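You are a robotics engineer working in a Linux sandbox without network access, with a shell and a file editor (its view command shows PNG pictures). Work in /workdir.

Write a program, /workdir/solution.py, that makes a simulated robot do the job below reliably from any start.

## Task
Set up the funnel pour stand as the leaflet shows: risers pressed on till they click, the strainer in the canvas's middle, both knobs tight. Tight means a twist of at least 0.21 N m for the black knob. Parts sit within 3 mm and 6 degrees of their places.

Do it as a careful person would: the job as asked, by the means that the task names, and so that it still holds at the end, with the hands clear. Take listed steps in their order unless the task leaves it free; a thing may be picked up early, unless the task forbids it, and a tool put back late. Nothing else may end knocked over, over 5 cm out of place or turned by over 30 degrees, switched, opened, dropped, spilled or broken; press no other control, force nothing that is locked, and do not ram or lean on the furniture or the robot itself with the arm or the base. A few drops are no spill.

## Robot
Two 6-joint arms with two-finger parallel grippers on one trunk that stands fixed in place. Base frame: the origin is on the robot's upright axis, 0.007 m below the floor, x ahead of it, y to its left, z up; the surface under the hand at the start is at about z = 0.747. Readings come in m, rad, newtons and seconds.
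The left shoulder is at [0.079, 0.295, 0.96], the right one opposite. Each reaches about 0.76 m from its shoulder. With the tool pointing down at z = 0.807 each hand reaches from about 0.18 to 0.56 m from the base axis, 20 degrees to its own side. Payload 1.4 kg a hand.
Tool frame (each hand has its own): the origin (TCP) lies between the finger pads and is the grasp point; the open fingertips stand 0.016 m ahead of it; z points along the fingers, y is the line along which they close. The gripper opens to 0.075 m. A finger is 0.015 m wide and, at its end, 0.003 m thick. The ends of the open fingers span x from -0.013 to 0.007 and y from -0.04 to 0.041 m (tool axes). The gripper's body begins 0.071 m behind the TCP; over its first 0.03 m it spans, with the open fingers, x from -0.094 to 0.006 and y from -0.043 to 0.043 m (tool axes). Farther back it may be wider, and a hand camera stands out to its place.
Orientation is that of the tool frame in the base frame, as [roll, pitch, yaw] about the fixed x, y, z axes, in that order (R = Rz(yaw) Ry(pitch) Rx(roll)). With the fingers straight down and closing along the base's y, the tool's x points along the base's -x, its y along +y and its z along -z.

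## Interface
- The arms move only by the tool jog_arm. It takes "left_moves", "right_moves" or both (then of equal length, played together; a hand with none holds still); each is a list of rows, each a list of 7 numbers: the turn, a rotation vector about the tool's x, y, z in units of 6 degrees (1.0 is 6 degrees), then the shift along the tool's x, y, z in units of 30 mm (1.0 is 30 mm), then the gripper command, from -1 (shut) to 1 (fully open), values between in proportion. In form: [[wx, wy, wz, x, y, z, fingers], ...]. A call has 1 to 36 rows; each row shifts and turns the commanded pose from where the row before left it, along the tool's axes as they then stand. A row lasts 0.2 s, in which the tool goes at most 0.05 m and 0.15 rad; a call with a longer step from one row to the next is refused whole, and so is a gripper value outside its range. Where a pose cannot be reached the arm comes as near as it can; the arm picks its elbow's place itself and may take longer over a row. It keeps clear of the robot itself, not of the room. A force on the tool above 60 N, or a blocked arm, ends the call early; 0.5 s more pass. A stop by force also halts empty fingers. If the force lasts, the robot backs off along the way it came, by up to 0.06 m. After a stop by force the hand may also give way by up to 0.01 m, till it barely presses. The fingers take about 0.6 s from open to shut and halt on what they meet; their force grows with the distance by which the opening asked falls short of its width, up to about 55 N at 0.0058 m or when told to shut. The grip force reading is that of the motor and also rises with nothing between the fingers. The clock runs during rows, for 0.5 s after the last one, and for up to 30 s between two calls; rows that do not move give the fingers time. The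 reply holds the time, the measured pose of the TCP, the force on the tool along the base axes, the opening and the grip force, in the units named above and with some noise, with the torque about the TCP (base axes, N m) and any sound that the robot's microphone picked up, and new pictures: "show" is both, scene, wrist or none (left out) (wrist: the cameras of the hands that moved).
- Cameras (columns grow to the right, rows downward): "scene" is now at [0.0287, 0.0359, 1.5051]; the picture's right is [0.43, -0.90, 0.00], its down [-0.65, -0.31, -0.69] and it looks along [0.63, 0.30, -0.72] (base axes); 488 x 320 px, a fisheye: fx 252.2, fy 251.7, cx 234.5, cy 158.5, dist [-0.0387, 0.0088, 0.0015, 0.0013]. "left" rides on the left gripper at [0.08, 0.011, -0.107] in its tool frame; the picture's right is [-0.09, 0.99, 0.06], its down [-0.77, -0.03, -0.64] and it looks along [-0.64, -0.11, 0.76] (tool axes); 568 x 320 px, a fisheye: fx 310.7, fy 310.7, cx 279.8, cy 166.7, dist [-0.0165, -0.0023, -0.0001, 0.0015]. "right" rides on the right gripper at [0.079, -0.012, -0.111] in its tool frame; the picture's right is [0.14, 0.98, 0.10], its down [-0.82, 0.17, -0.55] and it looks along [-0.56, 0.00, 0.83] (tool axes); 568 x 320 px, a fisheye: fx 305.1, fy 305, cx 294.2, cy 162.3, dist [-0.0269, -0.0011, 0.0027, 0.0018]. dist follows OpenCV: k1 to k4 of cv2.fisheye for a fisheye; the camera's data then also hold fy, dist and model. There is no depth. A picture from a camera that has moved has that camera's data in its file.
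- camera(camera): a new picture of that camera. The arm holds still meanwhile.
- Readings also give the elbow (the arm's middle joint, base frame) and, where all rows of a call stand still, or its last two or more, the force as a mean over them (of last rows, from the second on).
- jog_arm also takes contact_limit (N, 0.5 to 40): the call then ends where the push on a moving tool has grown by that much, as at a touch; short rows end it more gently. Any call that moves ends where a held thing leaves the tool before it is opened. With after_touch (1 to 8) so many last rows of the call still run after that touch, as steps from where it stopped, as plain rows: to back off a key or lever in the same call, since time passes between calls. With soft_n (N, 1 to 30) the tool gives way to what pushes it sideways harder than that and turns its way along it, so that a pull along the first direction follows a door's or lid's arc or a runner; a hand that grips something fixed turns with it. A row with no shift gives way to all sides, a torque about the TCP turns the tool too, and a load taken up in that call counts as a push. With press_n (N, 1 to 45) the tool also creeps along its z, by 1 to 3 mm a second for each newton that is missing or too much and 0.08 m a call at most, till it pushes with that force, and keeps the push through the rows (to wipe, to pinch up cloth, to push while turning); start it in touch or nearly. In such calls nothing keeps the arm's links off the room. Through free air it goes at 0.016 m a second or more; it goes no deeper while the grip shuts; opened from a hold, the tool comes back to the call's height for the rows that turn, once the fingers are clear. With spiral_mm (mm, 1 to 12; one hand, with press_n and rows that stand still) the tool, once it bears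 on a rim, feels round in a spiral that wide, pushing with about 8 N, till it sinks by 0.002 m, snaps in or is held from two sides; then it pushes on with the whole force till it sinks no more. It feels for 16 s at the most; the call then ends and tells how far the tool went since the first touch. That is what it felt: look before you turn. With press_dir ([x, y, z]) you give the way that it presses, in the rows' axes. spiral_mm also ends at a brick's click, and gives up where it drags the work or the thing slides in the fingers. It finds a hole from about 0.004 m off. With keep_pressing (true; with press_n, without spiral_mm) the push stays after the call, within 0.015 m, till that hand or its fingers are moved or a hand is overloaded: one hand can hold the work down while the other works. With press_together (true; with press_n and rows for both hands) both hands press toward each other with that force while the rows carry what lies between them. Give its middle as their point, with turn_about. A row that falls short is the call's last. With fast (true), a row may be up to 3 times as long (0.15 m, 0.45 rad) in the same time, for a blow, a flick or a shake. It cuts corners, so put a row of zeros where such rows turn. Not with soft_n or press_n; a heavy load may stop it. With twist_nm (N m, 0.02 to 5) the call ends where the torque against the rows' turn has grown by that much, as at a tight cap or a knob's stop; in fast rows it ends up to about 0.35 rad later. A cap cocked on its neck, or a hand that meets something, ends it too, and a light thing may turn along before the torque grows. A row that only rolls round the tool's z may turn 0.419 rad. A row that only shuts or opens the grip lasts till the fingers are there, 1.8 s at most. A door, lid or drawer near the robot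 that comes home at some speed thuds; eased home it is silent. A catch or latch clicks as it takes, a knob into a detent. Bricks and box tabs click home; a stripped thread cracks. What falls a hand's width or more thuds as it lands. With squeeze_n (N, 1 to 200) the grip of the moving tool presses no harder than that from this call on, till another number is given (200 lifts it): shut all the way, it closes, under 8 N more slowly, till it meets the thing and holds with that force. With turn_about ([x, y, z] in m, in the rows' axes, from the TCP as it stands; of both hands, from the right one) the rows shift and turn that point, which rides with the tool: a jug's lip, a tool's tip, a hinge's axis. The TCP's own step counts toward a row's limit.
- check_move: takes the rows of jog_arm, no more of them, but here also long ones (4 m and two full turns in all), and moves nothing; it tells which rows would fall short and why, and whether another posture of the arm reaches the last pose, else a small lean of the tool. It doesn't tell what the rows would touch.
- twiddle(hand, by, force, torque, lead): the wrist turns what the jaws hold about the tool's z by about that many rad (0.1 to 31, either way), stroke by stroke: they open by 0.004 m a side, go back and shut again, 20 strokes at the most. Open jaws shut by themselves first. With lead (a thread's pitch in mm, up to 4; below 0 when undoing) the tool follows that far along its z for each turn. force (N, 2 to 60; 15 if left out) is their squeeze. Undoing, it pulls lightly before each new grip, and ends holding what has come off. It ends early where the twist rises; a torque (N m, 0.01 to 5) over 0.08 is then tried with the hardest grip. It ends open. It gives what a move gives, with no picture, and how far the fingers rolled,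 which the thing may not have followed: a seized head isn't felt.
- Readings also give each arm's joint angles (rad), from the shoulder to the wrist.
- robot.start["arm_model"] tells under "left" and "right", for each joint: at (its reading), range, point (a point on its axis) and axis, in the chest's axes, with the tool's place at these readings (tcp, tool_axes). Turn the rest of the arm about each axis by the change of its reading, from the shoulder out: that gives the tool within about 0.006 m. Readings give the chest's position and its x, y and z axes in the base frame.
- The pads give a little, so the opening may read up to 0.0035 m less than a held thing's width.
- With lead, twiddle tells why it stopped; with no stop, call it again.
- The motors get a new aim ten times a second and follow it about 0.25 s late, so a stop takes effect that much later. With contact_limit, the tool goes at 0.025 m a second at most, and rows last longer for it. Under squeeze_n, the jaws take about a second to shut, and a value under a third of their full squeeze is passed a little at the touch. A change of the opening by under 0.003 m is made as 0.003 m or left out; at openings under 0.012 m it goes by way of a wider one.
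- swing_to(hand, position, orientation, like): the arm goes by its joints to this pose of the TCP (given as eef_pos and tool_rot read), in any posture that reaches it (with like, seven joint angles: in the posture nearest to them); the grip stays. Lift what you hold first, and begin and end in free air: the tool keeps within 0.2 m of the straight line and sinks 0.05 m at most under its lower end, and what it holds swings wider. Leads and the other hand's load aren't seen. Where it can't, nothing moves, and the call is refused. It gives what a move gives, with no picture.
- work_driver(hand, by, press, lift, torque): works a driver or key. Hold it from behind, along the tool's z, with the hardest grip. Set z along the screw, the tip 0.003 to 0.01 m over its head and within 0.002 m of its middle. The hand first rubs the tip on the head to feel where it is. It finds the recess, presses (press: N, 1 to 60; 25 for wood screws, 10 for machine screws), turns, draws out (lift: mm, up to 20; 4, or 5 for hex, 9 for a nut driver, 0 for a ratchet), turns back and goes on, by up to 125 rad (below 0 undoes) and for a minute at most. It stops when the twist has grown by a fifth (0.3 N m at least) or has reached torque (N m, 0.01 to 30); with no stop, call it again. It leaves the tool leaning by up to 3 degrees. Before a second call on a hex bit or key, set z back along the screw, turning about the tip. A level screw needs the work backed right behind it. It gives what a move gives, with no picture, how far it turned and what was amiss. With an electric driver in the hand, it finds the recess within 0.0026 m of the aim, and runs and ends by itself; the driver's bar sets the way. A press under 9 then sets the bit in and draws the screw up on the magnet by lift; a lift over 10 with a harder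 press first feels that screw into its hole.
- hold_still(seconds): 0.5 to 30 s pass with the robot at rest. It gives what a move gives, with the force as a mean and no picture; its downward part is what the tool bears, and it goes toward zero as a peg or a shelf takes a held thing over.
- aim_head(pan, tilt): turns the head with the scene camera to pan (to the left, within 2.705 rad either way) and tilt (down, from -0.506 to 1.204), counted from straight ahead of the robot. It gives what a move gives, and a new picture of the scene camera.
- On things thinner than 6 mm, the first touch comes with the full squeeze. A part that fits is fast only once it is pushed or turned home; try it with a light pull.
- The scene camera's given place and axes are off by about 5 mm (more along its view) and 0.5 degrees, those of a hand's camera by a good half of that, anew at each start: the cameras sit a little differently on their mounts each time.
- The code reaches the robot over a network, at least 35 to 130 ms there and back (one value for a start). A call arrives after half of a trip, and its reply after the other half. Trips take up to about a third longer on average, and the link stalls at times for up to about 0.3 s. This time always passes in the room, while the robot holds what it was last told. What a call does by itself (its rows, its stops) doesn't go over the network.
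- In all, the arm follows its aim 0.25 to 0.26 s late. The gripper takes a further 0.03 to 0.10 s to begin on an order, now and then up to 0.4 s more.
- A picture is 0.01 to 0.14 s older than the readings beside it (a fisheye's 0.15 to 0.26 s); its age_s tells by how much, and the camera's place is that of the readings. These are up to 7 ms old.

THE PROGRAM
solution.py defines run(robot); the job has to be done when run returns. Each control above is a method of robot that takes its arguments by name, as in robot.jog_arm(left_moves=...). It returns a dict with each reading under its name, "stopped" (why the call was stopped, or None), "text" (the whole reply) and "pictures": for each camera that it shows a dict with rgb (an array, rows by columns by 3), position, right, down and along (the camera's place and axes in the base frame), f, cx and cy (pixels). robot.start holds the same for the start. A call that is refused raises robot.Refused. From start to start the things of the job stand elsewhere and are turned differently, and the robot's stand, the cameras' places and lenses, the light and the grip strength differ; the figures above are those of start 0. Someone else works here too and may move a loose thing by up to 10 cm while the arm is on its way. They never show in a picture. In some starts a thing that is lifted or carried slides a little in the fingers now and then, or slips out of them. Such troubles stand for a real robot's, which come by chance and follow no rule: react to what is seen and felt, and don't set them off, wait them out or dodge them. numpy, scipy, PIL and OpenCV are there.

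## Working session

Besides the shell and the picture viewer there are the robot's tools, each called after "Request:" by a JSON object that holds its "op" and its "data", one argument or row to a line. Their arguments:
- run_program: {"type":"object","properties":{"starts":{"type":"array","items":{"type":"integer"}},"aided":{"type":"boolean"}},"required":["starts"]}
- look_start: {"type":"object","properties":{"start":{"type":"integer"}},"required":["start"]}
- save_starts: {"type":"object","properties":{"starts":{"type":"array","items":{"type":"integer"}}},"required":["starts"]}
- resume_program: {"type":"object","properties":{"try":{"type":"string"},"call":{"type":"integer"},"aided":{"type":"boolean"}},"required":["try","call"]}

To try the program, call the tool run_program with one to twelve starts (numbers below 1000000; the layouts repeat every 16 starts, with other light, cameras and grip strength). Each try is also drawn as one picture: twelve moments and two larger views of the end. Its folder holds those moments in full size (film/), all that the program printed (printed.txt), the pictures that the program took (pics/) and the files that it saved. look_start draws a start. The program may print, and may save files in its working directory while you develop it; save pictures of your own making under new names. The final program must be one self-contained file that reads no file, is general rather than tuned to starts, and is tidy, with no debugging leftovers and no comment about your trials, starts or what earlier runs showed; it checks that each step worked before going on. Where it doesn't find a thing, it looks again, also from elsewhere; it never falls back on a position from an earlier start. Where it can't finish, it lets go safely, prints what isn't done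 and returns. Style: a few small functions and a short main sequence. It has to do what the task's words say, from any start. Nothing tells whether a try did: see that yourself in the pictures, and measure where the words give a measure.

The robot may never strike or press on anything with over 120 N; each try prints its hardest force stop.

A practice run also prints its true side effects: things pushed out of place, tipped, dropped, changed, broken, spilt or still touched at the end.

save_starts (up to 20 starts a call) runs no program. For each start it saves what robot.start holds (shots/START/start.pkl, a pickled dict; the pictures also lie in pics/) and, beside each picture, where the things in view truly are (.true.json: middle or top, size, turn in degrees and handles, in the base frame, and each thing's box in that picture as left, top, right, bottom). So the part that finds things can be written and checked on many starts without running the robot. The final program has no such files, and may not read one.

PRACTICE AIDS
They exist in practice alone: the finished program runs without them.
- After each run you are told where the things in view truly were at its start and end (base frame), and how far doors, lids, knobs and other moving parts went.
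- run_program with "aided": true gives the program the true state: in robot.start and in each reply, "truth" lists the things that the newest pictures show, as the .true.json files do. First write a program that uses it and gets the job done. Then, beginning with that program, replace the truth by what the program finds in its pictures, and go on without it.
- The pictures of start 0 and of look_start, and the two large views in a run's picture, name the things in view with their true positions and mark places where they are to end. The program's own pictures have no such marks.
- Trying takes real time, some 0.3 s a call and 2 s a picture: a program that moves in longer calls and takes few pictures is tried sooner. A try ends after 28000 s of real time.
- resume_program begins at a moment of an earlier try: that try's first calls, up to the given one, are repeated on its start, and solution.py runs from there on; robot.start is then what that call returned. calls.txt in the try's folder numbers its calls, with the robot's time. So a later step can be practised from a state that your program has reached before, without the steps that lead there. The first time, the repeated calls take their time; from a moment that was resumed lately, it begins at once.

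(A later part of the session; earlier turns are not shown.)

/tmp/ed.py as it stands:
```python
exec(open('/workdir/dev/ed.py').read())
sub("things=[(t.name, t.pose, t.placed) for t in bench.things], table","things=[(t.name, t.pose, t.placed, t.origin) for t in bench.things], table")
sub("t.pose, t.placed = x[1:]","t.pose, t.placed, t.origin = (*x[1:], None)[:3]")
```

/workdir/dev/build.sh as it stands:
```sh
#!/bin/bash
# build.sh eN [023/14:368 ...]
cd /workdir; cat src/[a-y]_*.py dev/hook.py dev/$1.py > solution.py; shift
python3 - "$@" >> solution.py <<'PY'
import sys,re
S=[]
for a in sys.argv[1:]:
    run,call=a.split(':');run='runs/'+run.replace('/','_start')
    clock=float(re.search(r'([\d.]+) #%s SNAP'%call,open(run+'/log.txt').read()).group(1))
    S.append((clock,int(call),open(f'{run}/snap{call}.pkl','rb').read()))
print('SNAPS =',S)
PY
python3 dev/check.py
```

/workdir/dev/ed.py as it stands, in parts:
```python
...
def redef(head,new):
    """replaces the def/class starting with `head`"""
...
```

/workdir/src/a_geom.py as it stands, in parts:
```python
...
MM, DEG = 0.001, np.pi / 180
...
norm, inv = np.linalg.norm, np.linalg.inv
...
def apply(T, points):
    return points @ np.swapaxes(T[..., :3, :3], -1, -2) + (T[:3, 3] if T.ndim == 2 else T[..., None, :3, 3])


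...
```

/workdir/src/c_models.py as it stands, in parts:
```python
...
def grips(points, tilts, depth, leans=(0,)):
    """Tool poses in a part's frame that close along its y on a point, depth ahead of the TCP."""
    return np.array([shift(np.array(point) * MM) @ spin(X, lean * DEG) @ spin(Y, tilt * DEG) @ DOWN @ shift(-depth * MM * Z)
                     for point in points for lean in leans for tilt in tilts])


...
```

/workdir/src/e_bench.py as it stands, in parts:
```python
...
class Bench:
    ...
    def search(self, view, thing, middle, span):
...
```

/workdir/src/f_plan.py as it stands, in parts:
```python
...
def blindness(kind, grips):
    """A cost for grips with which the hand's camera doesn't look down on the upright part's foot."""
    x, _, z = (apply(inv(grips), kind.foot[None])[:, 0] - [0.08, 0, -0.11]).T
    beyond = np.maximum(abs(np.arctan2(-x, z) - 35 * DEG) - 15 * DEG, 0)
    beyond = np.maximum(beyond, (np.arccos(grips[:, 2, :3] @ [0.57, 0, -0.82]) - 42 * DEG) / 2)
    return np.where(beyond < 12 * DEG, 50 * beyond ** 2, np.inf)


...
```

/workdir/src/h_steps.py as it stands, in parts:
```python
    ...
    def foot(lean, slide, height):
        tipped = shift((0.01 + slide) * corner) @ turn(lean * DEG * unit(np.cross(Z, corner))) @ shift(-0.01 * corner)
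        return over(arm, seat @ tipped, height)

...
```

```bash
cd /workdir && cat dev/sim.py dev/simbase.py dev/sim1.py dev/late.py dev/hook.py dev/S.py; dev/build.sh full; time dev/par.sh sim $(seq 0 15)
```

```text
exec(open('/workdir/dev/simbase.py').read())
for s in map(int,sys.argv[1:]):
    b=mkbench(s);o=f'{s}:';t0=time.time()
    for name,seat in seats(b):
        c=[t for t in b.named(name) if not t.placed]
        th=min(c, key=lambda t: awkwardness(b,t));kind=th.kind
        goal=b.pan.pose@seat;o+=' '+name[:2]+':'
        for k in range(6):
            th.badly_held=awkwardness(b,th)>20;o+='P'*int(th.badly_held)
            try: arm,grip,grasp,nxt,last=plan(b,th,goal)
            except Trouble:
                o+=f'FAIL{th.centre[:2]}';break
            o+=arm.name[0].upper()+('%.0f'%LAST[7]);th.pose=nxt
            if not last and kind is RISER and nxt[2,2]>.8: th.pose=shift(*nxt[:2,3],b.table)
            if last:o+='/%d'%(np.arccos(-LAST[16][2])/DEG+.5);break
        th.pose=goal;th.placed=True
    print(o,'%.0fs'%(time.time()-t0),flush=True)
exec(open('/workdir/dev/data.py').read())
class Fake:
    def __init__(s,k): s.start=pickle.load(open(f'/workdir/shots/{k}/start.pkl','rb'))
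SC=scenes()
def mkbench(s):
    b=Bench(Fake(s));T={(t['name'],tuple(t['centre'])):t for p,tt in SC[s] for t in tt}
    for t in T.values():
        c=[th for th in b.things if th.name in t['name'] and th.pose is None]
        if c:c[0].pose=true_pose(t,c[0].kind)
    b.table=b.pan.pose[2,3];b.pan.placed=True;D=dict(pickle.load(open(f'/workdir/dev/det{s}.pkl','rb')))
    for th in b.things:
        if th.pose is None: th.pose=shift(gap(D['drip pan'],b.pan.pose)[:3])@D[th.name];th.pose[2,3]=b.table
    for name, kind in ("canvas", REST), ("bridge", TRESTLE):
        part, = b.named(name);b.things.append(Thing("support", kind, None));b.things[-1].pose = part.pose @ inv(part.kind.rests[0])
    H=ConvexHull([t.centre[:2] for t in b.things]).equations;g=np.mgrid[.2:.7:.02,-.6:.6:.02,1:2].reshape(3,-1).T
    g=g[(g@H.T).max(1)<0]*[1,1,b.table];b.top=g[BRIDGE.shape.distance(apply(inv(part.pose),g))>.045,:2]
    return b
def seats(b):
    far = lambda seats: sorted(seats, key=lambda s: -(b.pan.pose @ s)[0, 3])
    return [('riser', s) for s in far([shift(x * .042, y * .042, .0085) for x in (1, -1) for y in (1, -1)])]+[(n,shift(x*MM,0,z*MM)) for n,x,z in [('canvas',0,38.5),('strainer',0,55.5),('post',125,8.5),('post',-125,8.5),('bridge',0,134.5),('knob',125,144.5),('knob',-125,144.5),('purple funnel',-56,119),('white funnel',0,119),('teal funnel',56,119)]]
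def log(*a):
    global LAST;LAST=a
exec(open('/workdir/dev/sim.py').read().replace("        for k in range(6):","        for k in range(6*(name==os.environ['ONLY'])):").replace("o+=' '+name[:2]+':'","o+=' '*(name==os.environ['ONLY'])"))
STEPS = STEPS[3:]
run = wrap(run)

# ---- development hooks
import pickle, time, traceback
np.set_printoptions(precision=2, suppress=True, linewidth=220)
np.set_printoptions(precision=1)
LOG, LINES, STATE, ROOM = [], [], {}, {}
def log(*a):
    LINES.append("%6.1f #%d " % (STATE.get('clock', 0), STATE.get('calls', 0)) + " ".join("%.3f" % x if isinstance(x, float) else str(x) for x in a))
class Spy:
    def __init__(s, robot): s.r = robot; s.start = robot.start; s.Refused = robot.Refused; s.see(robot.start)
    def see(s, r):
        STATE['clock'] = r.get('clock', STATE.get('clock', 0))
        if r.get('truth'):
            STATE['truth'] = r['truth']
            for t in r['truth']:
                if t['name'] == 'drip pan': STATE['P'] = true_pose(t, PAN)
    def __getattr__(s, n):
        def call(**k):
            STATE['calls'] = STATE.get('calls', 0) + 1
            if LOG and 'things' in LOG[-1]: LOG[-1]['after'] = [(t.name, t.pose) for t in STATE['bench'].things]
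            r = getattr(s.r, n)(**k); s.see(r)
            LOG.append(dict(n=n, k=k, r=r, i=STATE['calls']))
            if 'clock' in r:
                extra = [l for l in r['text'].split('\n') if not l.startswith(('clock', 'left_', 'right_', 'chest', 'head', 'left joints', 'right joints'))]
                if extra: log('   >', n, ' | '.join(extra))
            return r
        return call
_look = Arm.look
def look(self):
    v = _look(self); b = STATE['bench'] = self.bench
    LOG[-1].update(pose=v.pose, tool=self.tool, width=self.width, q=self.q, aim=self.aim, mount=self.mount, table=b.table, things=[(t.name, t.pose) for t in b.things], tag=STATE.get('tag'), held=self.held and self.held.name, hold=self.hold)
    return v
Arm.look = look
def true_pose(t, kind):
    return shift(t['centre']) @ spin(Z, (t['yaw'] + (180 if kind is POST else 0)) * DEG) @ spin(Y, t['tilt'] * DEG) @ shift(-kind.shape.centre[2] * Z)
KINDS = {'drip pan': PAN, 'primed canvas': CANVAS, 'pink strainer': STRAINER, 'square post': POST, 'oak bridge': BRIDGE, 'purple funnel': FUNNEL, 'white funnel': FUNNEL, 'teal funnel': FUNNEL, 'yellow riser': RISER, 'black knob': KNOB, 'funnel stand': STAND}
def wrap(main):
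    def run(robot):
        try: main(Spy(robot))
        except Exception: print(traceback.format_exc().split('\n')[-2][:100]); log(' / '.join(l.strip()[20:] for l in traceback.format_exc().split('\n') if 'File' in l), traceback.format_exc().split('\n')[-2])
        finally:
            log('cpu', time.process_time())
            open('log.txt', 'w').write("\n".join(LINES) + "\n"); pickle.dump(LOG, open('log.pkl', 'wb'))
    return run
PANS = [(.50,.19),(.45,-.01),(.59,.04),(.42,.065),(.54,-.02),(.45,.05),(.50,.25),(.56,-.06),(.54,-.10),(.56,.03),(.56,.045),(.40,.11),(.555,-.07),(.45,.03),(.46,.03),(.47,.08)]
YAWS = [-89,-84,88,-91,83,-83,-73,-79,-88,-74,-77,-87,-90,90,76,-97]
def layout(P):
    return int(np.argmin(norm(np.array(PANS) - P[:2, 3], axis=1) * 300 + abs(np.array(YAWS) - np.arctan2(P[1, 0], P[0, 0]) / DEG)))
def truly(thing):
    c = [true_pose(t, thing.kind) for t in STATE.get('truth', []) if thing.name in t['name']]
    return min(c, key=lambda T: norm(T[:3, 3] - thing.pose[:3, 3])) if c else None
def rel(thing):
    T = truly(thing)
    if T is None or 'P' not in STATE: return ''
    T = inv(STATE['P']) @ T
    b = STATE['bench']; c = thing.kind.shape.centre; B = inv(b.pan.pose) @ (b.holder.tool @ b.holder.hold if b.holder and b.holder.held is thing else thing.pose)
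    return 'TRUE %s tilt %.0f yaw %.0f ERR %s' % ((apply(T, c) - c).round(4) * 1000, angle(T[:3, 2], Z) / DEG, np.arctan2(T[1, 0], T[0, 0]) / DEG, (apply(B, c) - apply(T, c)).round(4) * 1000)
def snap(bench, tag):
    S = dict(things=[(t.name, t.pose, t.placed, t.origin) for t in bench.things], table=bench.table, top=bench.top, P=STATE.get('P'), off=bench.head_error,
             arms=[dict({k: getattr(a, k) for k in ('error', 'aim', 'opening', 'hold', 'mount')}, held=a.held and bench.things.index(a.held)) for a in bench.arms])
    pickle.dump(S, open('snap%d.pkl' % (STATE['calls']), 'wb')); log('SNAP', tag)
def unsnap(robot):
    _, STATE['calls'], S = min(SNAPS, key=lambda s: abs(s[0] - robot.start['clock'])); S = pickle.loads(S)
    robot.start['pictures'] = {h: robot.camera(camera=h)['pictures'][h] for h in ('left', 'right')}
    STATE['bench'] = bench = Bench(robot); bench.things += [Thing('support', k, None) for k in (REST, TRESTLE)]
    for t, x in zip(bench.things, S['things']): t.pose, t.placed, t.origin = (*x[1:], None)[:3]
    bench.table, bench.top, STATE['P'], bench.head_error = S['table'], S['top'], S['P'], S['off']
    for a, d in zip(bench.arms, S['arms']):
        a.__dict__.update(d); a.held = a.held and bench.things[a.held]; a.note(robot.start)
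    return bench
"""S.py run : one-line history per start"""
import sys,glob,re
for d in sorted(glob.glob('/workdir/runs/%s_start*'%sys.argv[1]),key=lambda d:int(d.split('start')[1])):
    o=[]
    for l in open(d+'/log.txt'):
        m=re.search(r'#(\d+) (DONE|SETBACK|TIGHT|cpu|.*Error)(.*)',l)
        if not m: continue
        n,k,t=m.groups()
        if k=='DONE': o.append('%s:%s'%(n,t.split()[0][:3].upper()))
        elif k=='SETBACK': o.append('%s!%s'%(n,re.sub(r'stopped in row \d+ \(\w+ hand\): |; the commanded.*|\bthe ','',t.strip().split(' ',1)[1])[:40]))
        elif k=='TIGHT':
            r=float(re.search(r'float64\((.*?)\)',t).group(1))
            if r<0.003:o.append('%s:tight%.0f'%(n,r*1000))
        else:o.append(l[8:].strip()[-200:])
    print(d.split('start')[1]+')',' '.join(o))
ok 0.8s
0: ri:R9L0/0 ri:R14R8L0/0 ri:R10L0/0 ri:R8L0/0 ca:FAIL[0.49 0.46] st:R6L0/0 po:L8L2/50 po:L9L3/40 br:L2/30 kn:L2/23 kn:L0/15 pu:R8L1/37 wh:L2/30 te:L1/37 24s
8: ri:R12R3/15 ri:R21R15R8/23 ri:R12R0/0 ri:R14R8R0/0 ca:FAIL[0.58 0.17] st:R0/23 po:R4/45 po:L4/50 br:R2/25 kn:R1/15 kn:R12L4/30 pu:R3/30 wh:R1/37 te:R1/30 27s
9: ri:FAIL[ 0.43 -0.3 ] ri:R21R15L7/23 ri:R18R11R4/15 ri:R19R8L0/0 ca:FAIL[0.59 0.34] st:R5/37 po:FAIL[0.46 0.3 ] po:L9L3/45 br:L2/25 kn:FAIL[ 0.39 -0.13] kn:R11L1/15 pu:R8L1/37 wh:FAIL[ 0.51 -0.44] te:FAIL[ 0.36 -0.22] 27s
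1: ri:R14R0/0 ri:R14L8L0/0 ri:R10R0/0 ri:R23L8L0/0 ca:FAIL[0.56 0.29] st:R0/0 po:L8R2/55 po:L16L2/60 br:R1/23 kn:R0/8 kn:R5/30 pu:R1/30 wh:R1/30 te:R0/15 36s
2: ri:FAIL[ 0.5 -0.3] ri:FAIL[ 0.5  -0.38] ri:R10L2/8 ri:PR22R15L7/23 ca:FAIL[0.59 0.32] st:R10L4/30 po:FAIL[0.4 0.2] po:PFAIL[0.54 0.31] br:FAIL[ 0.42 -0.07] kn:R10L4/30 kn:FAIL[ 0.33 -0.18] pu:R9/52 wh:FAIL[ 0.72 -0.31] te:FAIL[ 0.34 -0.28] 14s
10: ri:FAIL[ 0.46 -0.21] ri:R20L8/23 ri:R13R4/15 ri:R17R8L0/0 ca:FAIL[0.52 0.31] st:R9L3/30 po:FAIL[0.37 0.34] po:L3/65 br:L2/25 kn:FAIL[ 0.53 -0.38] kn:PFAIL[ 0.78 -0.25] pu:R8L1/45 wh:FAIL[ 0.48 -0.38] te:R14R7/45 24s
3: ri:R9L0/0 ri:R9R0/0 ri:R14R8R1/8 ri:R17R8R0/0 ca:FAIL[0.39 0.37] st:R0/15 po:L16R9R3/55 po:L3/55 br:R1/23 kn:R2/0 kn:R7L0/8 pu:R3/45 wh:L4/37 te:R0/23 34s
11: ri:R14R8L0/0 ri:R8L0/0 ri:R14R8R0/0 ri:R10L0/0 ca:FAIL[0.42 0.38] st:R3/30 po:L18R10R4/45 po:L2/65 br:R1/23 kn:R0/8 kn:L0/8 pu:R8L1/37 wh:R2/30 te:R1/23 35s
12: ri:R15R7/23 ri:R24R12/30 ri:R8R0/0 ri:R22R10R2/8 ca:FAIL[0.57 0.19] st:PR12R1/30 po:R3/50 po:L6/70 br:R2/25 kn:R2/23 kn:R11L5/30 pu:R3/45 wh:R3/37 te:R3/45 18s
4: ri:R20L11/30 ri:R16R7/23 ri:R9L1/8 ri:R14R8R0/0 ca:FAIL[0.7  0.25] st:R2/37 po:L5/40 po:L8R2/60 br:R2/25 kn:R10L3/30 kn:R2/23 pu:R3/30 wh:R4/30 te:R13L5/52 27s
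13: ri:R8L0/0 ri:R9R1/8 ri:R8L0/0 ri:R14R8R0/0 ca:FAIL[0.45 0.3 ] st:R0/15 po:L4/70 po:R6/55 br:R1/23 kn:L1/15 kn:R0/0 pu:R0/15 wh:R2/23 te:R3/30 24s
5: ri:R9L1/8 ri:R12L0/0 ri:R15R8R0/0 ri:R19R8R0/0 ca:FAIL[0.51 0.39] st:R0/15 po:R4/45 po:L8L2/70 br:R1/23 kn:R1/15 kn:L2/15 pu:R3/45 wh:R2/37 te:R1/30 34s
14: ri:R11L0/0 ri:R14R8R0/0 ri:R8L0/0 ri:R15R8R0/0 ca:FAIL[0.51 0.32] st:R0/15 po:L3/50 po:L10L4/45 br:R1/23 kn:R8L1/23 kn:R1/15 pu:R3/30 wh:R2/23 te:L2/37 33s
6: ri:R14R8L0/0 ri:L12L0/0 ri:R8L0/0 ri:R15L8L0/0 ca:FAIL[0.43 0.47] st:L0/0 po:FAIL[0.33 0.46] po:L8L2/55 br:L3/37 kn:L4/30 kn:R7L0/0 pu:L2/37 wh:L0/15 te:L0/15 43s
15: ri:R8L0/0 ri:R11L1/8 ri:R8L0/0 ri:R14R8R0/0 ca:FAIL[0.44 0.35] st:R10L0/0 po:L11L4/50 po:L10L2/50 br:L1/23 kn:R0/15 kn:R6L0/8 pu:R7L1/37 wh:R5/30 te:R1/30 27s
7: ri:R20R10/30 ri:R20R12/30 ri:R8R0/0 ri:PR15R9R1/8 ca:FAIL[0.67 0.2 ] st:R1/30 po:FAIL[0.42 0.2 ] po:L14R8/55 br:R4/31 kn:R3/30 kn:PFAIL[ 0.76 -0.43] pu:R10L3/45 wh:R9R2/37 te:R2/45 16s
real	3m50.170s
user	6m40.312s
sys	0m39.666s
```

```bash
cd /workdir && cat > /tmp/e.py <<'EOF'
exec(open('/workdir/dev/ed.py').read())
redef('def blindness(', '''def blindness(kind, grips):
    """A cost for grips with which the hand's camera doesn't look down on the upright part's foot."""
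    x, _, z = (apply(inv(grips), kind.foot[None])[:, 0] - [0.08, 0, -0.11]).T
    aside = np.maximum(abs(np.arctan2(-x, z) - 35 * DEG) - 15 * DEG, 0)
    flat = np.maximum(np.arccos(grips[:, 2, :3] @ [0.57, 0, -0.82]) - 42 * DEG, 0)
    return np.where(aside < 12 * DEG, 50 * aside ** 2 + 25 * flat ** 3, np.inf)
''')
EOF
python3 /tmp/e.py; cat dev/ed.py dev/L.sh dev/R.sh; python3 dev/S.py 047
```

```text
import glob
def sub(old,new,count=1):
    hits=[f for f in glob.glob('/workdir/src/*.py')+['/workdir/dev/hook.py'] if old in open(f).read()]
    assert len(hits)==1 and open(hits[0]).read().count(old)==count,(old,hits)
    s=open(hits[0]).read();open(hits[0],'w').write(s.replace(old,new))
def redef(head,new):
    """replaces the def/class starting with `head`"""
    hits=[f for f in glob.glob('/workdir/src/*.py')+['/workdir/dev/hook.py'] if '\n'+head in open(f).read()];assert len(hits)==1,(head,hits)
    L=open(hits[0]).read().split('\n');i=[k for k,l in enumerate(L) if l.startswith(head)];assert len(i)==1,(head,i);i=i[0]
    ind=len(head)-len(head.lstrip());j=i+1
    while j<len(L) and (not L[j].strip() or len(L[j])-len(L[j].lstrip())>ind): j+=1
    while not L[j-1].strip(): j-=1
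    L[i:j]=new.strip('\n').split('\n') if new else [];open(hits[0],'w').write('\n'.join(L))
#!/bin/bash
# L.sh run/start pattern [tail]
grep -E "$2" /workdir/runs/${1/\//_start}/log.txt | cut -c8- | tr -s ' ' | sed 's/array//g; s/\[ /[/g' | cut -c1-${4:-190} | tail -${3:-40}
#!/bin/bash
# R.sh run/start from to [exclude-regex] [width]
awk -v a=$2 -v b=$3 '{n=substr($2,2)+0} n>=a && n<=b' /workdir/runs/${1/\//_start}/log.txt | grep -vE "${4:-trim|review}" | cut -c8- | tr -s ' ' | sed 's/array//g; s/\[ /[/g; s/; the commanded pose is now the measured one//' | cut -c1-${5:-190}
0) 132:POS 372!post doesn't go in 538!post doesn't go in 787!post doesn't go in 984!post doesn't go in 1057:POS 1120:BRI 1436:KNO 1769:KNO 1772:tight-20 1816:PUR 1862:WHI 1911:TEA 1913 cpu 86.740
1) 211:POS 232:tight-51 323:POS 711:BRI 982:KNO 1454:KNO 1504:PUR 1546:WHI 1588:TEA 1590 cpu 76.555
3) 298!stand isn't where it was seen 308!stand isn't where it was seen 392!stand isn't where it was seen 440:POS 531!post isn't to be found 594!no hand can bring post to its place 668!post isn't to be found 766!post isn't to be found 860:tight-4 863!post isn't to be found 960!post isn't to be found 1059!post isn't to be found 1156!no hand can bring post to its place 1158 cpu 124.914
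4) 202!post doesn't go in 346!post doesn't go in 419:POS 507:POS 564:BRI 929:KNO 1209:KNO 1263:PUR 1310:WHI 1358:TEA 1360 cpu 76.511
5) 136:POS 179!post isn't where it was seen 247:POS 480!bridge doesn't go in 561!stand isn't where it was seen 571!stand isn't where it was seen 656!bridge isn't to be found 752!bridge isn't to be found 848!bridge isn't to be found 944!bridge isn't to be found 946 cpu 100.567
6) 213!post doesn't go in 362!post doesn't go in 411!stand isn't where it was seen 421!stand isn't where it was seen 466:tight-6 597!stand isn't where it was seen 717!post doesn't go in 862:POS 953:POS 1084:BRI 1090!knob isn't where it was seen 1104!knob isn't where it was seen 1118!knob isn't where it was seen 1132!knob isn't where it was seen 1605:KNO 1918:KNO 1960:PUR 2008:WHI 2056:TEA 2058 cpu 106.706
8) 117:POS 175:POS 236:BRI 511:KNO 992:KNO 1032:PUR 1085:WHI 1124:TEA 1126 cpu 63.466
9) 242!stand isn't where it was seen 262!stand isn't where it was seen 306!stand isn't where it was seen 360!stand isn't where it was seen 442:POS 505:POS 558:BRI 903:KNO 1387:KNO 1435:PUR 1490:WHI 1536:TEA 1538 cpu 78.414
11) 300:POS 328:tight-12 358:POS 472:BRI 744:KNO 1006:KNO 1090:tight-17 1093:tight-9 1096!funnel purple funnel isn't to be found 1195!funnel purple funnel isn't to be found 1294!funnel purple funnel isn't to be found 1359:tight-23 1394!funnel purple funnel isn't to be found 1493!funnel purple funnel isn't to be found 1592!funnel purple funnel isn't to be found 1691!funnel purple funnel isn't to be found 1790!funnel purple funnel isn't to be found 1792 cpu 300.940
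12) 107!no hand can bring post to its place 172:POS 194:tight-3 218!post lies other way round 235!post lies other way round 252!post lies other way round 521!post doesn't go in 807!post doesn't go in 1046!post doesn't go in 1159:POS 1225:BRI 1700:KNO 2179:KNO 2227:PUR 2282:WHI 2325:TEA 2327 cpu 105.360
13) 56:tight-4 145:POS 158!fingers missed post 373!post doesn't go in 450:POS 473!stand isn't where it was seen 483!stand isn't where it was seen 665:BRI 949:KNO 1398:KNO 1441:PUR 1494:WHI 1684:TEA 1686 cpu 86.225
14) 50:tight-11 53:tight-8 98:tight-3 139:POS 163!stand isn't where it was seen 173!stand isn't where it was seen 218!stand isn't where it was seen 322:POS 385!stand isn't where it was seen 516:BRI 701!held thing left tool 708!no hand can bring knob to its place 786!knob isn't to be found 853!stand isn't where it was seen 895!stand isn't where it was seen 905!stand isn't where it was seen 950!stand isn't where it was seen 960!stand isn't where it was seen 962 cpu 95.711
```

```bash
cd /workdir && for s in 0 1 4 5 6 8 9 11 12 13 14; do echo "== $s"; grep -E "SNAP holding post|corner|plan post|DONE post|SETBACK post" runs/047_start$s/log.txt | python3 -c "
import sys,re
last=None;n=0
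for l in sys.stdin:
    l=re.sub(r'\s+',' ',l[7:]).replace('[ ','[')
    if 'plan post' in l:
        g=re.search(r'spot (\d+) arm (\d) grip (\d+)',l).groups()
        if int(g[2])<171: last=g
    elif 'SNAP' in l: print(l.split()[0],'arm/grip',last[1:]);n=0
    elif 'corner' in l:
        n+=1
        if n<3: print('   ',l[:110])
    else: print('   ',l[:30],n)
"; done
```

```text
== 0
#94 arm/grip ('1', '39')
    #113 corner [-1. -1. 0.] 13.300 TRUE [131.1 6.7 22. ] tilt 8 yaw 179 ERR [-1.7 -1. 1.2] 
    #132 DONE post TRUE [126. -0.2 1
#151 arm/grip ('1', '167')
    #180 corner [1. 1. 0.] 22.090 TRUE [-129.8 12.3 34. ] tilt 8 yaw -90 ERR [0.4 -5.9 -2.1] 
    #207 corner [1. -1. 0.] 21.495 TRUE [-119.8 13.1 34. ] tilt 9 yaw -89 ERR [-1. -5.9 -2.7] 
    #372 SETBACK post the post doe 4
#379 arm/grip ('1', '167')
    #398 corner [1. 1. 0.] 20.568 TRUE [-129.8 13.3 33. ] tilt 11 yaw -90 ERR [0.5 -7.2 -2.7] 
    #422 corner [1. -1. 0.] 20.405 TRUE [-121.2 11.9 33. ] tilt 12 yaw -88 ERR [0.1 -5.8 -2.9] 
    #538 SETBACK post the post doe 4
#570 arm/grip ('1', '167')
    #601 corner [1. 1. 0.] 23.461 TRUE [-129.8 11.2 33. ] tilt 10 yaw -90 ERR [0.4 -5. 0.2] 
    #638 corner [1. -1. 0.] 23.900 TRUE [-121.5 11.5 33. ] tilt 10 yaw -89 ERR [-0.5 -4.9 0.7] 
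    #787 SETBACK post the post doe 4
#794 arm/grip ('1', '167')
    #811 corner [1. 1. 0.] 24.814 TRUE [-128.1 9.5 34. ] tilt 8 yaw -90 ERR [-1. -3.7 0.5] 
    #841 corner [1. -1. 0.] 25.100 TRUE [-120.3 8.3 34. ] tilt 7 yaw -89 ERR [-1.3 -2.6 0.8] 
    #984 SETBACK post the post doe 4
#1023 arm/grip ('1', '89')
    #1041 corner [-1. -1. 0.] 14.238 TRUE [-131.5 -5.4 22. ] tilt 7 yaw -0 ERR [0.9 2.8 2. ] 
    #1057 DONE post TRUE [-125.2 - 1
== 1
#182 arm/grip ('0', '143')
    #198 corner [-1. 1. 0.] 6.684 TRUE [119.3 6.6 23. ] tilt 7 yaw 1 ERR [1.9 -0.8 -6.4] 
    #211 DONE post TRUE [124.8 1.  1
#267 arm/grip ('1', '144')
    #284 corner [-1. 1. 0.] 22.387 TRUE [-117.8 -1.7 33. ] tilt 7 yaw -180 ERR [-2. 0.3 -0.8] 
    #307 corner [-1. -1. 0.] 13.899 TRUE [-119. 6.5 24. ] tilt 8 yaw -180 ERR [-0.4 -0.8 -0.2] 
    #323 DONE post TRUE [-124.8 -1 2
== 4
#102 arm/grip ('1', '167')
    #117 corner [1. -1. 0.] 21.179 TRUE [119.2 -18.6 27. ] tilt 18 yaw 90 ERR [1.7 10.6 4. ] 
    #142 corner [1. 1. 0.] 25.947 TRUE [127.1 -17.6 32. ] tilt 18 yaw 88 ERR [0.9 10. 3.8] 
    #202 SETBACK post the post doe 4
#209 arm/grip ('1', '167')
    #227 corner [1. -1. 0.] 19.077 TRUE [119. -17.7 26. ] tilt 16 yaw 91 ERR [-0.3 9.8 2.8] 
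    #251 corner [1. 1. 0.] 25.711 TRUE [125.8 -15.1 33. ] tilt 16 yaw 88 ERR [1.6 8.9 2.5] 
    #346 SETBACK post the post doe 4
#388 arm/grip ('1', '92')
    #403 corner [-1. 1. 0.] 12.835 TRUE [118.8 6.2 24. ] tilt 8 yaw 0 ERR [1.1 -0.7 -1.2] 
    #419 DONE post TRUE [124.2 -0. 1
#447 arm/grip ('0', '143')
    #465 corner [-1. -1. 0.] 19.595 TRUE [-119.4 3.8 33. ] tilt 7 yaw 180 ERR [-0.2 -1.7 -3.7] 
    #491 corner [-1. 1. 0.] 11.971 TRUE [-119.9 -4.3 25. ] tilt 7 yaw -179 ERR [-0.3 -1.6 -3.2] 
    #507 DONE post TRUE [-125.2 0. 2
== 5
#104 arm/grip ('0', '141')
    #118 corner [-1. -1. 0.] 20.203 TRUE [117.6 -2.3 34. ] tilt 7 yaw -1 ERR [1.7 -0. -4. ] 
    #136 DONE post TRUE [123.9 -0. 1
    #179 SETBACK post the post isn 1
#215 arm/grip ('1', '147')
    #230 corner [-1. -1. 0.] 13.665 TRUE [-119. 7.6 25. ] tilt 8 yaw 179 ERR [-0.5 -1.6 -1.5] 
    #247 DONE post TRUE [-124.9 0. 1
== 6
#100 arm/grip ('1', '167')
    #119 corner [1. -1. 0.] 25.628 TRUE [139.2 0.3 33. ] tilt 17 yaw -179 ERR [-9.5 -2.4 2.5] 
    #145 corner [1. 1. 0.] 25.195 TRUE [132. 7.7 35. ] tilt 7 yaw -180 ERR [-1.8 -1. 0. ] 
    #213 SETBACK post the post doe 4
#220 arm/grip ('1', '167')
    #244 corner [1. -1. 0.] 19.136 TRUE [131.6 23.5 26. ] tilt 26 yaw -87 ERR [0.5 -14.8 2.9] 
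    #289 corner [1. 1. 0.] 18.191 TRUE [117.7 25.7 25. ] tilt 26 yaw -92 ERR [4.4 -16.5 2.9] 
    #362 SETBACK post the post doe 4
#408 arm/grip ('1', '13')
    #411 SETBACK post the stand is 0
#418 arm/grip ('1', '13')
    #421 SETBACK post the stand is 0
#500 arm/grip ('1', '167')
    #517 corner [1. -1. 0.] 21.828 TRUE [130.5 16.6 29. ] tilt 19 yaw -88 ERR [0.7 -9.8 2.6] 
    #543 corner [1. 1. 0.] 25.172 TRUE [124.9 15.1 33. ] tilt 19 yaw -92 ERR [-0.6 -8. 2. ] 
    #597 SETBACK post the stand is 3
#604 arm/grip ('1', '167')
    #630 corner [1. -1. 0.] 26.341 TRUE [134.6 0.7 35. ] tilt 6 yaw -180 ERR [-2.9 -0.6 1.2] 
    #654 corner [1. 1. 0.] 26.276 TRUE [132.1 7.5 35. ] tilt 6 yaw -180 ERR [-2.2 -0.8 1.2] 
    #717 SETBACK post the post doe 4
#753 arm/grip ('1', '167')
    #774 corner [1. -1. 0.] 18.169 TRUE [140. -2.6 26. ] tilt 14 yaw -180 ERR [-8. -1.7 2. ] 
    #794 corner [1. 1. 0.] 23.381 TRUE [135.8 9. 32. ] tilt 13 yaw 179 ERR [-6.1 -2.1 1.2] 
    #862 DONE post TRUE [125.3 0.1 4
#883 arm/grip ('1', '14')
    #902 corner [1. 1. 0.] 11.872 TRUE [-131.6 9.3 25. ] tilt 9 yaw -90 ERR [0.8 -2.2 -3.6] 
    #953 DONE post TRUE [-124.3 -0 1
== 8
#89 arm/grip ('0', '88')
    #102 corner [-1. -1. 0.] 12.342 TRUE [119.9 -5.2 22. ] tilt 6 yaw 0 ERR [1.2 1.5 0.2] 
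    #117 DONE post TRUE [125. -1.2 1
#141 arm/grip ('1', '142')
    #159 corner [-1. 1. 0.] 10.775 TRUE [-118.1 -2.9 23. ] tilt 7 yaw 179 ERR [-0.7 -3.5 -2.6] 
    #175 DONE post TRUE [-124. 1.2 1
== 9
#100 arm/grip ('1', '14')
    #132 corner [1. 1. 0.] 24.383 TRUE [107.8 -19.5 40. ] tilt 15 yaw -180 ERR [-6.1 -3.1 -5.7] 
    #192 corner [1. -1. 0.] 21.016 TRUE [140.9 -1.9 33. ] tilt 14 yaw -179 ERR [-8.1 0.5 -2. ] 
    #242 SETBACK post the stand is 3
#249 arm/grip ('1', '14')
    #262 SETBACK post the stand is 0
#300 arm/grip ('1', '13')
    #306 SETBACK post the stand is 0
#313 arm/grip ('1', '13')
    #338 corner [1. 1. 0.] 27.825 TRUE [126.9 -7.3 34. ] tilt 13 yaw 179 ERR [-7.6 1.6 3.6] 
    #360 SETBACK post the stand is 1
#399 arm/grip ('1', '14')
    #423 corner [1. 1. 0.] 28.318 TRUE [125.8 -11.1 35. ] tilt 11 yaw -180 ERR [-7.9 2.3 3.2] 
    #442 DONE post TRUE [125. 0.6  1
#463 arm/grip ('1', '167')
    #483 corner [1. 1. 0.] 21.309 TRUE [-119.6 7.3 33. ] tilt 11 yaw 179 ERR [0.1 -0.6 -1.8] 
    #505 DONE post TRUE [-124.7 0. 1
== 11
#236 arm/grip ('1', '15')
    #255 corner [1. 1. 0.] 17.017 TRUE [120.9 13.7 27. ] tilt 12 yaw -90 ERR [1.4 -5.8 -0.3] 
    #286 corner [1. -1. 0.] 15.731 TRUE [133. 13. 25.] tilt 12 yaw -88 ERR [-0.6 -6.6 0.5] 
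    #300 DONE post TRUE [124. 1. 8 2
#328 arm/grip ('1', '143')
    #342 corner [-1. -1. 0.] 12.905 TRUE [-120. 6. 26.] tilt 7 yaw 180 ERR [-0.3 -0.1 -3.2] 
    #358 DONE post TRUE [-125. 0.  1
== 12
    #107 SETBACK post no hand can  0
#134 arm/grip ('1', '145')
    #154 corner [-1. -1. 0.] 14.899 TRUE [-119. 7. 29.] tilt 9 yaw 179 ERR [-0.8 -0.4 -4.3] 
    #172 DONE post TRUE [-125. 0.  1
    #218 SETBACK post the post lie 1
    #235 SETBACK post the post lie 1
    #252 SETBACK post the post lie 1
#323 arm/grip ('0', '167')
    #347 corner [1. 1. 0.] 24.052 TRUE [120. 4. 34.] tilt 6 yaw -90 ERR [0.1 1.5 -0.2] 
    #382 corner [1. -1. 0.] 23.313 TRUE [129.1 3.7 34. ] tilt 6 yaw -92 ERR [-0.7 2.7 -0.8] 
    #521 SETBACK post the post doe 4
#559 arm/grip ('0', '167')
    #584 corner [1. 1. 0.] 14.232 TRUE [119.2 8.9 23. ] tilt 9 yaw -90 ERR [-0.4 -2.6 0.9] 
    #653 corner [1. -1. 0.] 23.357 TRUE [130.4 9.5 33. ] tilt 9 yaw -89 ERR [-1.2 -2.6 0.1] 
    #807 SETBACK post the post doe 4
#814 arm/grip ('0', '167')
    #831 corner [1. -1. 0.] 23.948 TRUE [127. 10.2 33. ] tilt 9 yaw -89 ERR [1.6 -3.7 0.7] 
    #892 corner [1. 1. 0.] 23.540 TRUE [122.3 9.4 33. ] tilt 9 yaw -91 ERR [-0.9 -2.9 0.3] 
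    #1046 SETBACK post the post do 4
#1089 arm/grip ('0', '167')
    #1112 corner [1. -1. 0.] 26.511 TRUE [126.8 10.8 33. ] tilt 11 yaw -89 ERR [1.5 -4.2 3.4] 
    #1145 corner [1. 1. 0.] 19.495 TRUE [117.3 11.8 26. ] tilt 13 yaw -91 ERR [2.5 -3.1 3.2] 
    #1159 DONE post TRUE [124.9 -0 2
== 13
#113 arm/grip ('1', '145')
    #129 corner [-1. 1. 0.] 14.581 TRUE [119. 5. 25.] tilt 7 yaw 0 ERR [1.3 -2.2 -0.6] 
    #145 DONE post TRUE [125. -1.  1
    #158 SETBACK post the fingers  1
#216 arm/grip ('1', '13')
    #235 corner [1. -1. 0.] 19.635 TRUE [-132. -13. 29.] tilt 19 yaw 92 ERR [0.5 6.7 0.4] 
    #302 corner [1. 1. 0.] 23.627 TRUE [-124. -13. 32.] tilt 18 yaw 89 ERR [1. 7.7 1.4] 
    #373 SETBACK post the post doe 4
#411 arm/grip ('1', '167')
    #435 corner [1. -1. 0.] 14.693 TRUE [-130.9 -8.3 23. ] tilt 9 yaw 90 ERR [0.2 3.5 1.3] 
    #450 DONE post TRUE [-125. -1. 1
== 14
#111 arm/grip ('1', '141')
    #123 corner [-1. 1. 0.] 14.818 TRUE [119.3 5. 27. ] tilt 7 yaw 0 ERR [0.7 0.2 -2.4] 
    #139 DONE post TRUE [125.4 -0. 1
#158 arm/grip ('1', '13')
    #163 SETBACK post the stand is 0
#170 arm/grip ('1', '13')
    #173 SETBACK post the stand is 0
#215 arm/grip ('1', '13')
    #218 SETBACK post the stand is 0
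#265 arm/grip ('1', '15')
    #281 corner [1. 1. 0.] 18.762 TRUE [-139.3 -5.5 30. ] tilt 16 yaw -1 ERR [6.9 0.5 -1.4] 
    #308 corner [1. -1. 0.] 13.755 TRUE [-141.3 7.4 26. ] tilt 15 yaw 0 ERR [8. -3. -2.5] 
    #322 DONE post TRUE [-125.4 0. 2
```

```bash
cd /workdir && dev/R.sh 047/4 95 142 "trim|review|plan"; echo; dev/R.sh 047/0 145 182 "trim|review|plan"; echo;  dev/R.sh 047/12 320 382 "trim|review|plan"; cat dev/show.py
```

```text
#97 table 6.499 2.743
#99 at grasp [1.2 0.5 -1.5 7.5 -8. -0.1]
#100 gripped 0.019 0.019
#102 hold 0.506 [-3. -0. 8. -0.8 -210. 0.6]
#102 SNAP holding post
#105 hold 0.583 [-0. 0.2 -0.1 -0.1 -0.8 2. ]
#105 anchor 0.568 [2.1 0.4 -0.4 -1.3 -0.4 -3.8] None
#105 line [-2.1 2.8 52.1 0.3 1. -6.9] TRUE [122.9 -8.1 57. ] tilt 12 yaw 88 ERR [0.1 10.8 3.6]
#108 hold 0.564 [0.1 0.1 -0.1 -0.3 -0.8 1.6]
#108 anchor 0.549 [-0.4 -0.2 -0. -0.8 2. -2.1] None
#108 line [0.6 -0.9 37.4 -11.4 -9.2 6.6] TRUE [124.4 -11.9 43. ] tilt 11 yaw 89 ERR [0.6 11.8 2.9]
#117 corner [1. -1. 0.] 21.179 TRUE [119.2 -18.6 27. ] tilt 18 yaw 90 ERR [1.7 10.6 4. ]
#125 felt [0 0 0] [0.9 -2.3 18.3 -10.5 -0.8 9.7] TRUE [124.8 -11.7 25. ] tilt 11 yaw 90 ERR [1. 10.2 1.8]
#129 hold 0.582 [0.1 0. -0.1 -0.9 -0.7 1.7]
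#129 anchor 0.550 [-8.5 5.4 -1.7 -1.4 -0.3 1.7] None
#129 line [-4.4 -13.7 55.3 -7.8 -0.4 -6. ] TRUE [120.9 -24.5 60. ] tilt 11 yaw 89 ERR [-0.3 11.3 3.8]
#133 hold 0.571 [-0. 0.1 -0.1 -0.2 -0.1 0.7]
#133 anchor 0.545 [-0.2 -0. 0.2 -0.8 -0.6 8.2] None
#133 line [-0.4 -1.7 36.9 3.5 -0.2 -7.9] TRUE [124.4 -11.9 42. ] tilt 12 yaw 89 ERR [0.2 9.9 3.4]
#142 corner [1. 1. 0.] 25.947 TRUE [127.1 -17.6 32. ] tilt 18 yaw 88 ERR [0.9 10. 3.8]

#146 table 7.622 4.461
#148 at grasp [0.3 0.5 -0.3 3.6 -3.9 -3.1]
#149 gripped 0.019 0.019
#151 hold 0.393 [-0.1 0.1 0.4 2.6 3. -7.5]
#151 SNAP holding post
#154 hold 0.461 [0.4 -0. -0.1 0.1 -1.9 3.1]
#154 anchor 0.496 [-3. 4.4 2.2 -0.4 -0.3 5.8] None
#154 line [5.3 11.1 58.8 34. 1.2 -12.1] TRUE [-121.8 10.1 70. ] tilt 1 yaw -90 ERR [2.2 -1.4 -2.8]
#158 hold 0.493 [0.2 0.2 -0. 0.9 -1.8 3. ]
#158 anchor 0.499 [3.1 -1.3 2.2 8. -6.6 -3.6] None
#158 line [-1.9 -3.3 35.3 -11.2 -1.4 2.4] TRUE [-126. 2.2 46. ] tilt 1 yaw -89 ERR [-1. -4.7 -2.2]
#163 hold 0.434 [0.1 0.1 -0.2 1. -1.3 2.3]
#163 anchor 0.482 [0.4 -0.1 2.4 2.2 0.3 1.1] None
#163 line [-0.2 -0.7 39.5 15.1 -0.9 -8. ] TRUE [-124.9 4.2 50. ] tilt 0 yaw -90 ERR [-0.3 -6. -2. ]
#180 corner [1. 1. 0.] 22.090 TRUE [-129.8 12.3 34. ] tilt 8 yaw -90 ERR [0.4 -5.9 -2.1]

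#320 at grasp [1.3 -0.1 -1.2 4.9 -4. -0.5]
#321 gripped 0.019 0.019
#323 hold 0.589 [0.2 -0.1 0.4 1.5 -0.2 -3.3]
#323 SNAP holding post
#326 hold 0.526 [0.2 -0.1 -0.1 0. -0.8 -0.8]
#326 anchor 0.461 [3.6 -2. -1.8 -1. -1. 11. ] None
#326 line [-3.1 -2.3 56.9 15.7 4.8 -11.6] TRUE [122. 2. 62.] tilt 1 yaw -90 ERR [0.3 -5.4 3.4]
#329 hold 0.547 [-2.3 -0.1 4.7 -0.1 -131.6 -0.7]
#329 anchor 0.534 [-2. -1.8 -0.1 -8.9 -3.7 -15.4] None
#329 line [-2.5 8.7 31. 139. 6.7 14.9] TRUE [122. 3. 39.] tilt 0 yaw -89 ERR [1.1 -4.2 -0.2]
#332 hold 0.486 [3.9 -0.1 -7.8 0.8 208. -2.7]
#332 anchor 0.544 [-0.3 -0. -0.4 -6.3 1.1 4.7] None
#332 line [0. -9. 39.6 -202.8 -6.4 -4. ] TRUE [124. 4. 45.] tilt 8 yaw -90 ERR [0.6 1.3 1.6]
#336 hold 0.558 [0.3 -0.1 -0. 0.3 -2.1 -1.6]
#336 anchor 0.541 [-0.1 0.5 -0.3 -8.1 -0.5 -4.6] None
#336 line [0.5 1.5 38.2 13.5 9.7 10.5] TRUE [126. -0. 46.] tilt 5 yaw -90 ERR [0.2 0.5 0.7]
#347 corner [1. 1. 0.] 24.052 TRUE [120. 4. 34.] tilt 6 yaw -90 ERR [0.1 1.5 -0.2]
#355 felt [0 0 0] [0.5 1.4 24.4 2.2 -4. -1.1] TRUE [126. 0. 33.] tilt 4 yaw -90 ERR [-0.7 1.3 -0.1]
#359 hold 0.604 [0. 0. -0.1 -0.2 -1.5 0.7]
#359 anchor 0.474 [-1. -0.8 0.8 -2.5 -0.1 -3.3] None
#359 line [-1.1 1.6 53.1 2.8 -2.8 2.1] TRUE [126. -1. 61.] tilt 4 yaw -90 ERR [-2.3 2.4 0.6]
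#369 hold 0.596 [0.1 0. -0.1 -0.2 -1.4 0.8]
#369 anchor 0.517 [1.9 0.7 0.4 -7.5 -1.2 6.5] None
#369 line [0.6 -2.5 39.2 -7.9 -0.7 -7.3] TRUE [126. -1. 47.] tilt 3 yaw -90 ERR [-0.4 -0.9 0.7]
#382 corner [1. -1. 0.] 23.313 TRUE [129.1 3.7 34. ] tilt 6 yaw -92 ERR [-0.7 2.7 -0.8]
"""show.py cols scale crop run:call[,call] ...   (draws the things as believed at the next look if '+' follows)"""
exec(open('/workdir/dev/vz.py').read())
import sys
KINDS = dict([k[:2] for k in KIT])
ims=[];sc=float(sys.argv[2]);crop=int(sys.argv[3])
for a in sys.argv[4:]:
    run,calls=a.split(':');run=run.replace('/','_start');V={v.i:v for v in looks(run,only=[int(c.rstrip('-')) for c in calls.split(',')])}
    for c in calls.split(','):
        v=V[int(c.rstrip('-'))];items=[] if c[-1]=='-' else [(PAN_DETAIL if n=='drip pan' else KINDS[n].shape,p) for n,p in v.e.get('after',v.e['things']) if p is not None and n in KINDS]
        ims.append(lab(draw(v,items,sc,(apply(v.e['tool'],.025*Z),crop) if crop else None),f'{run} #{c}'))
grid(ims,int(sys.argv[1]))
```

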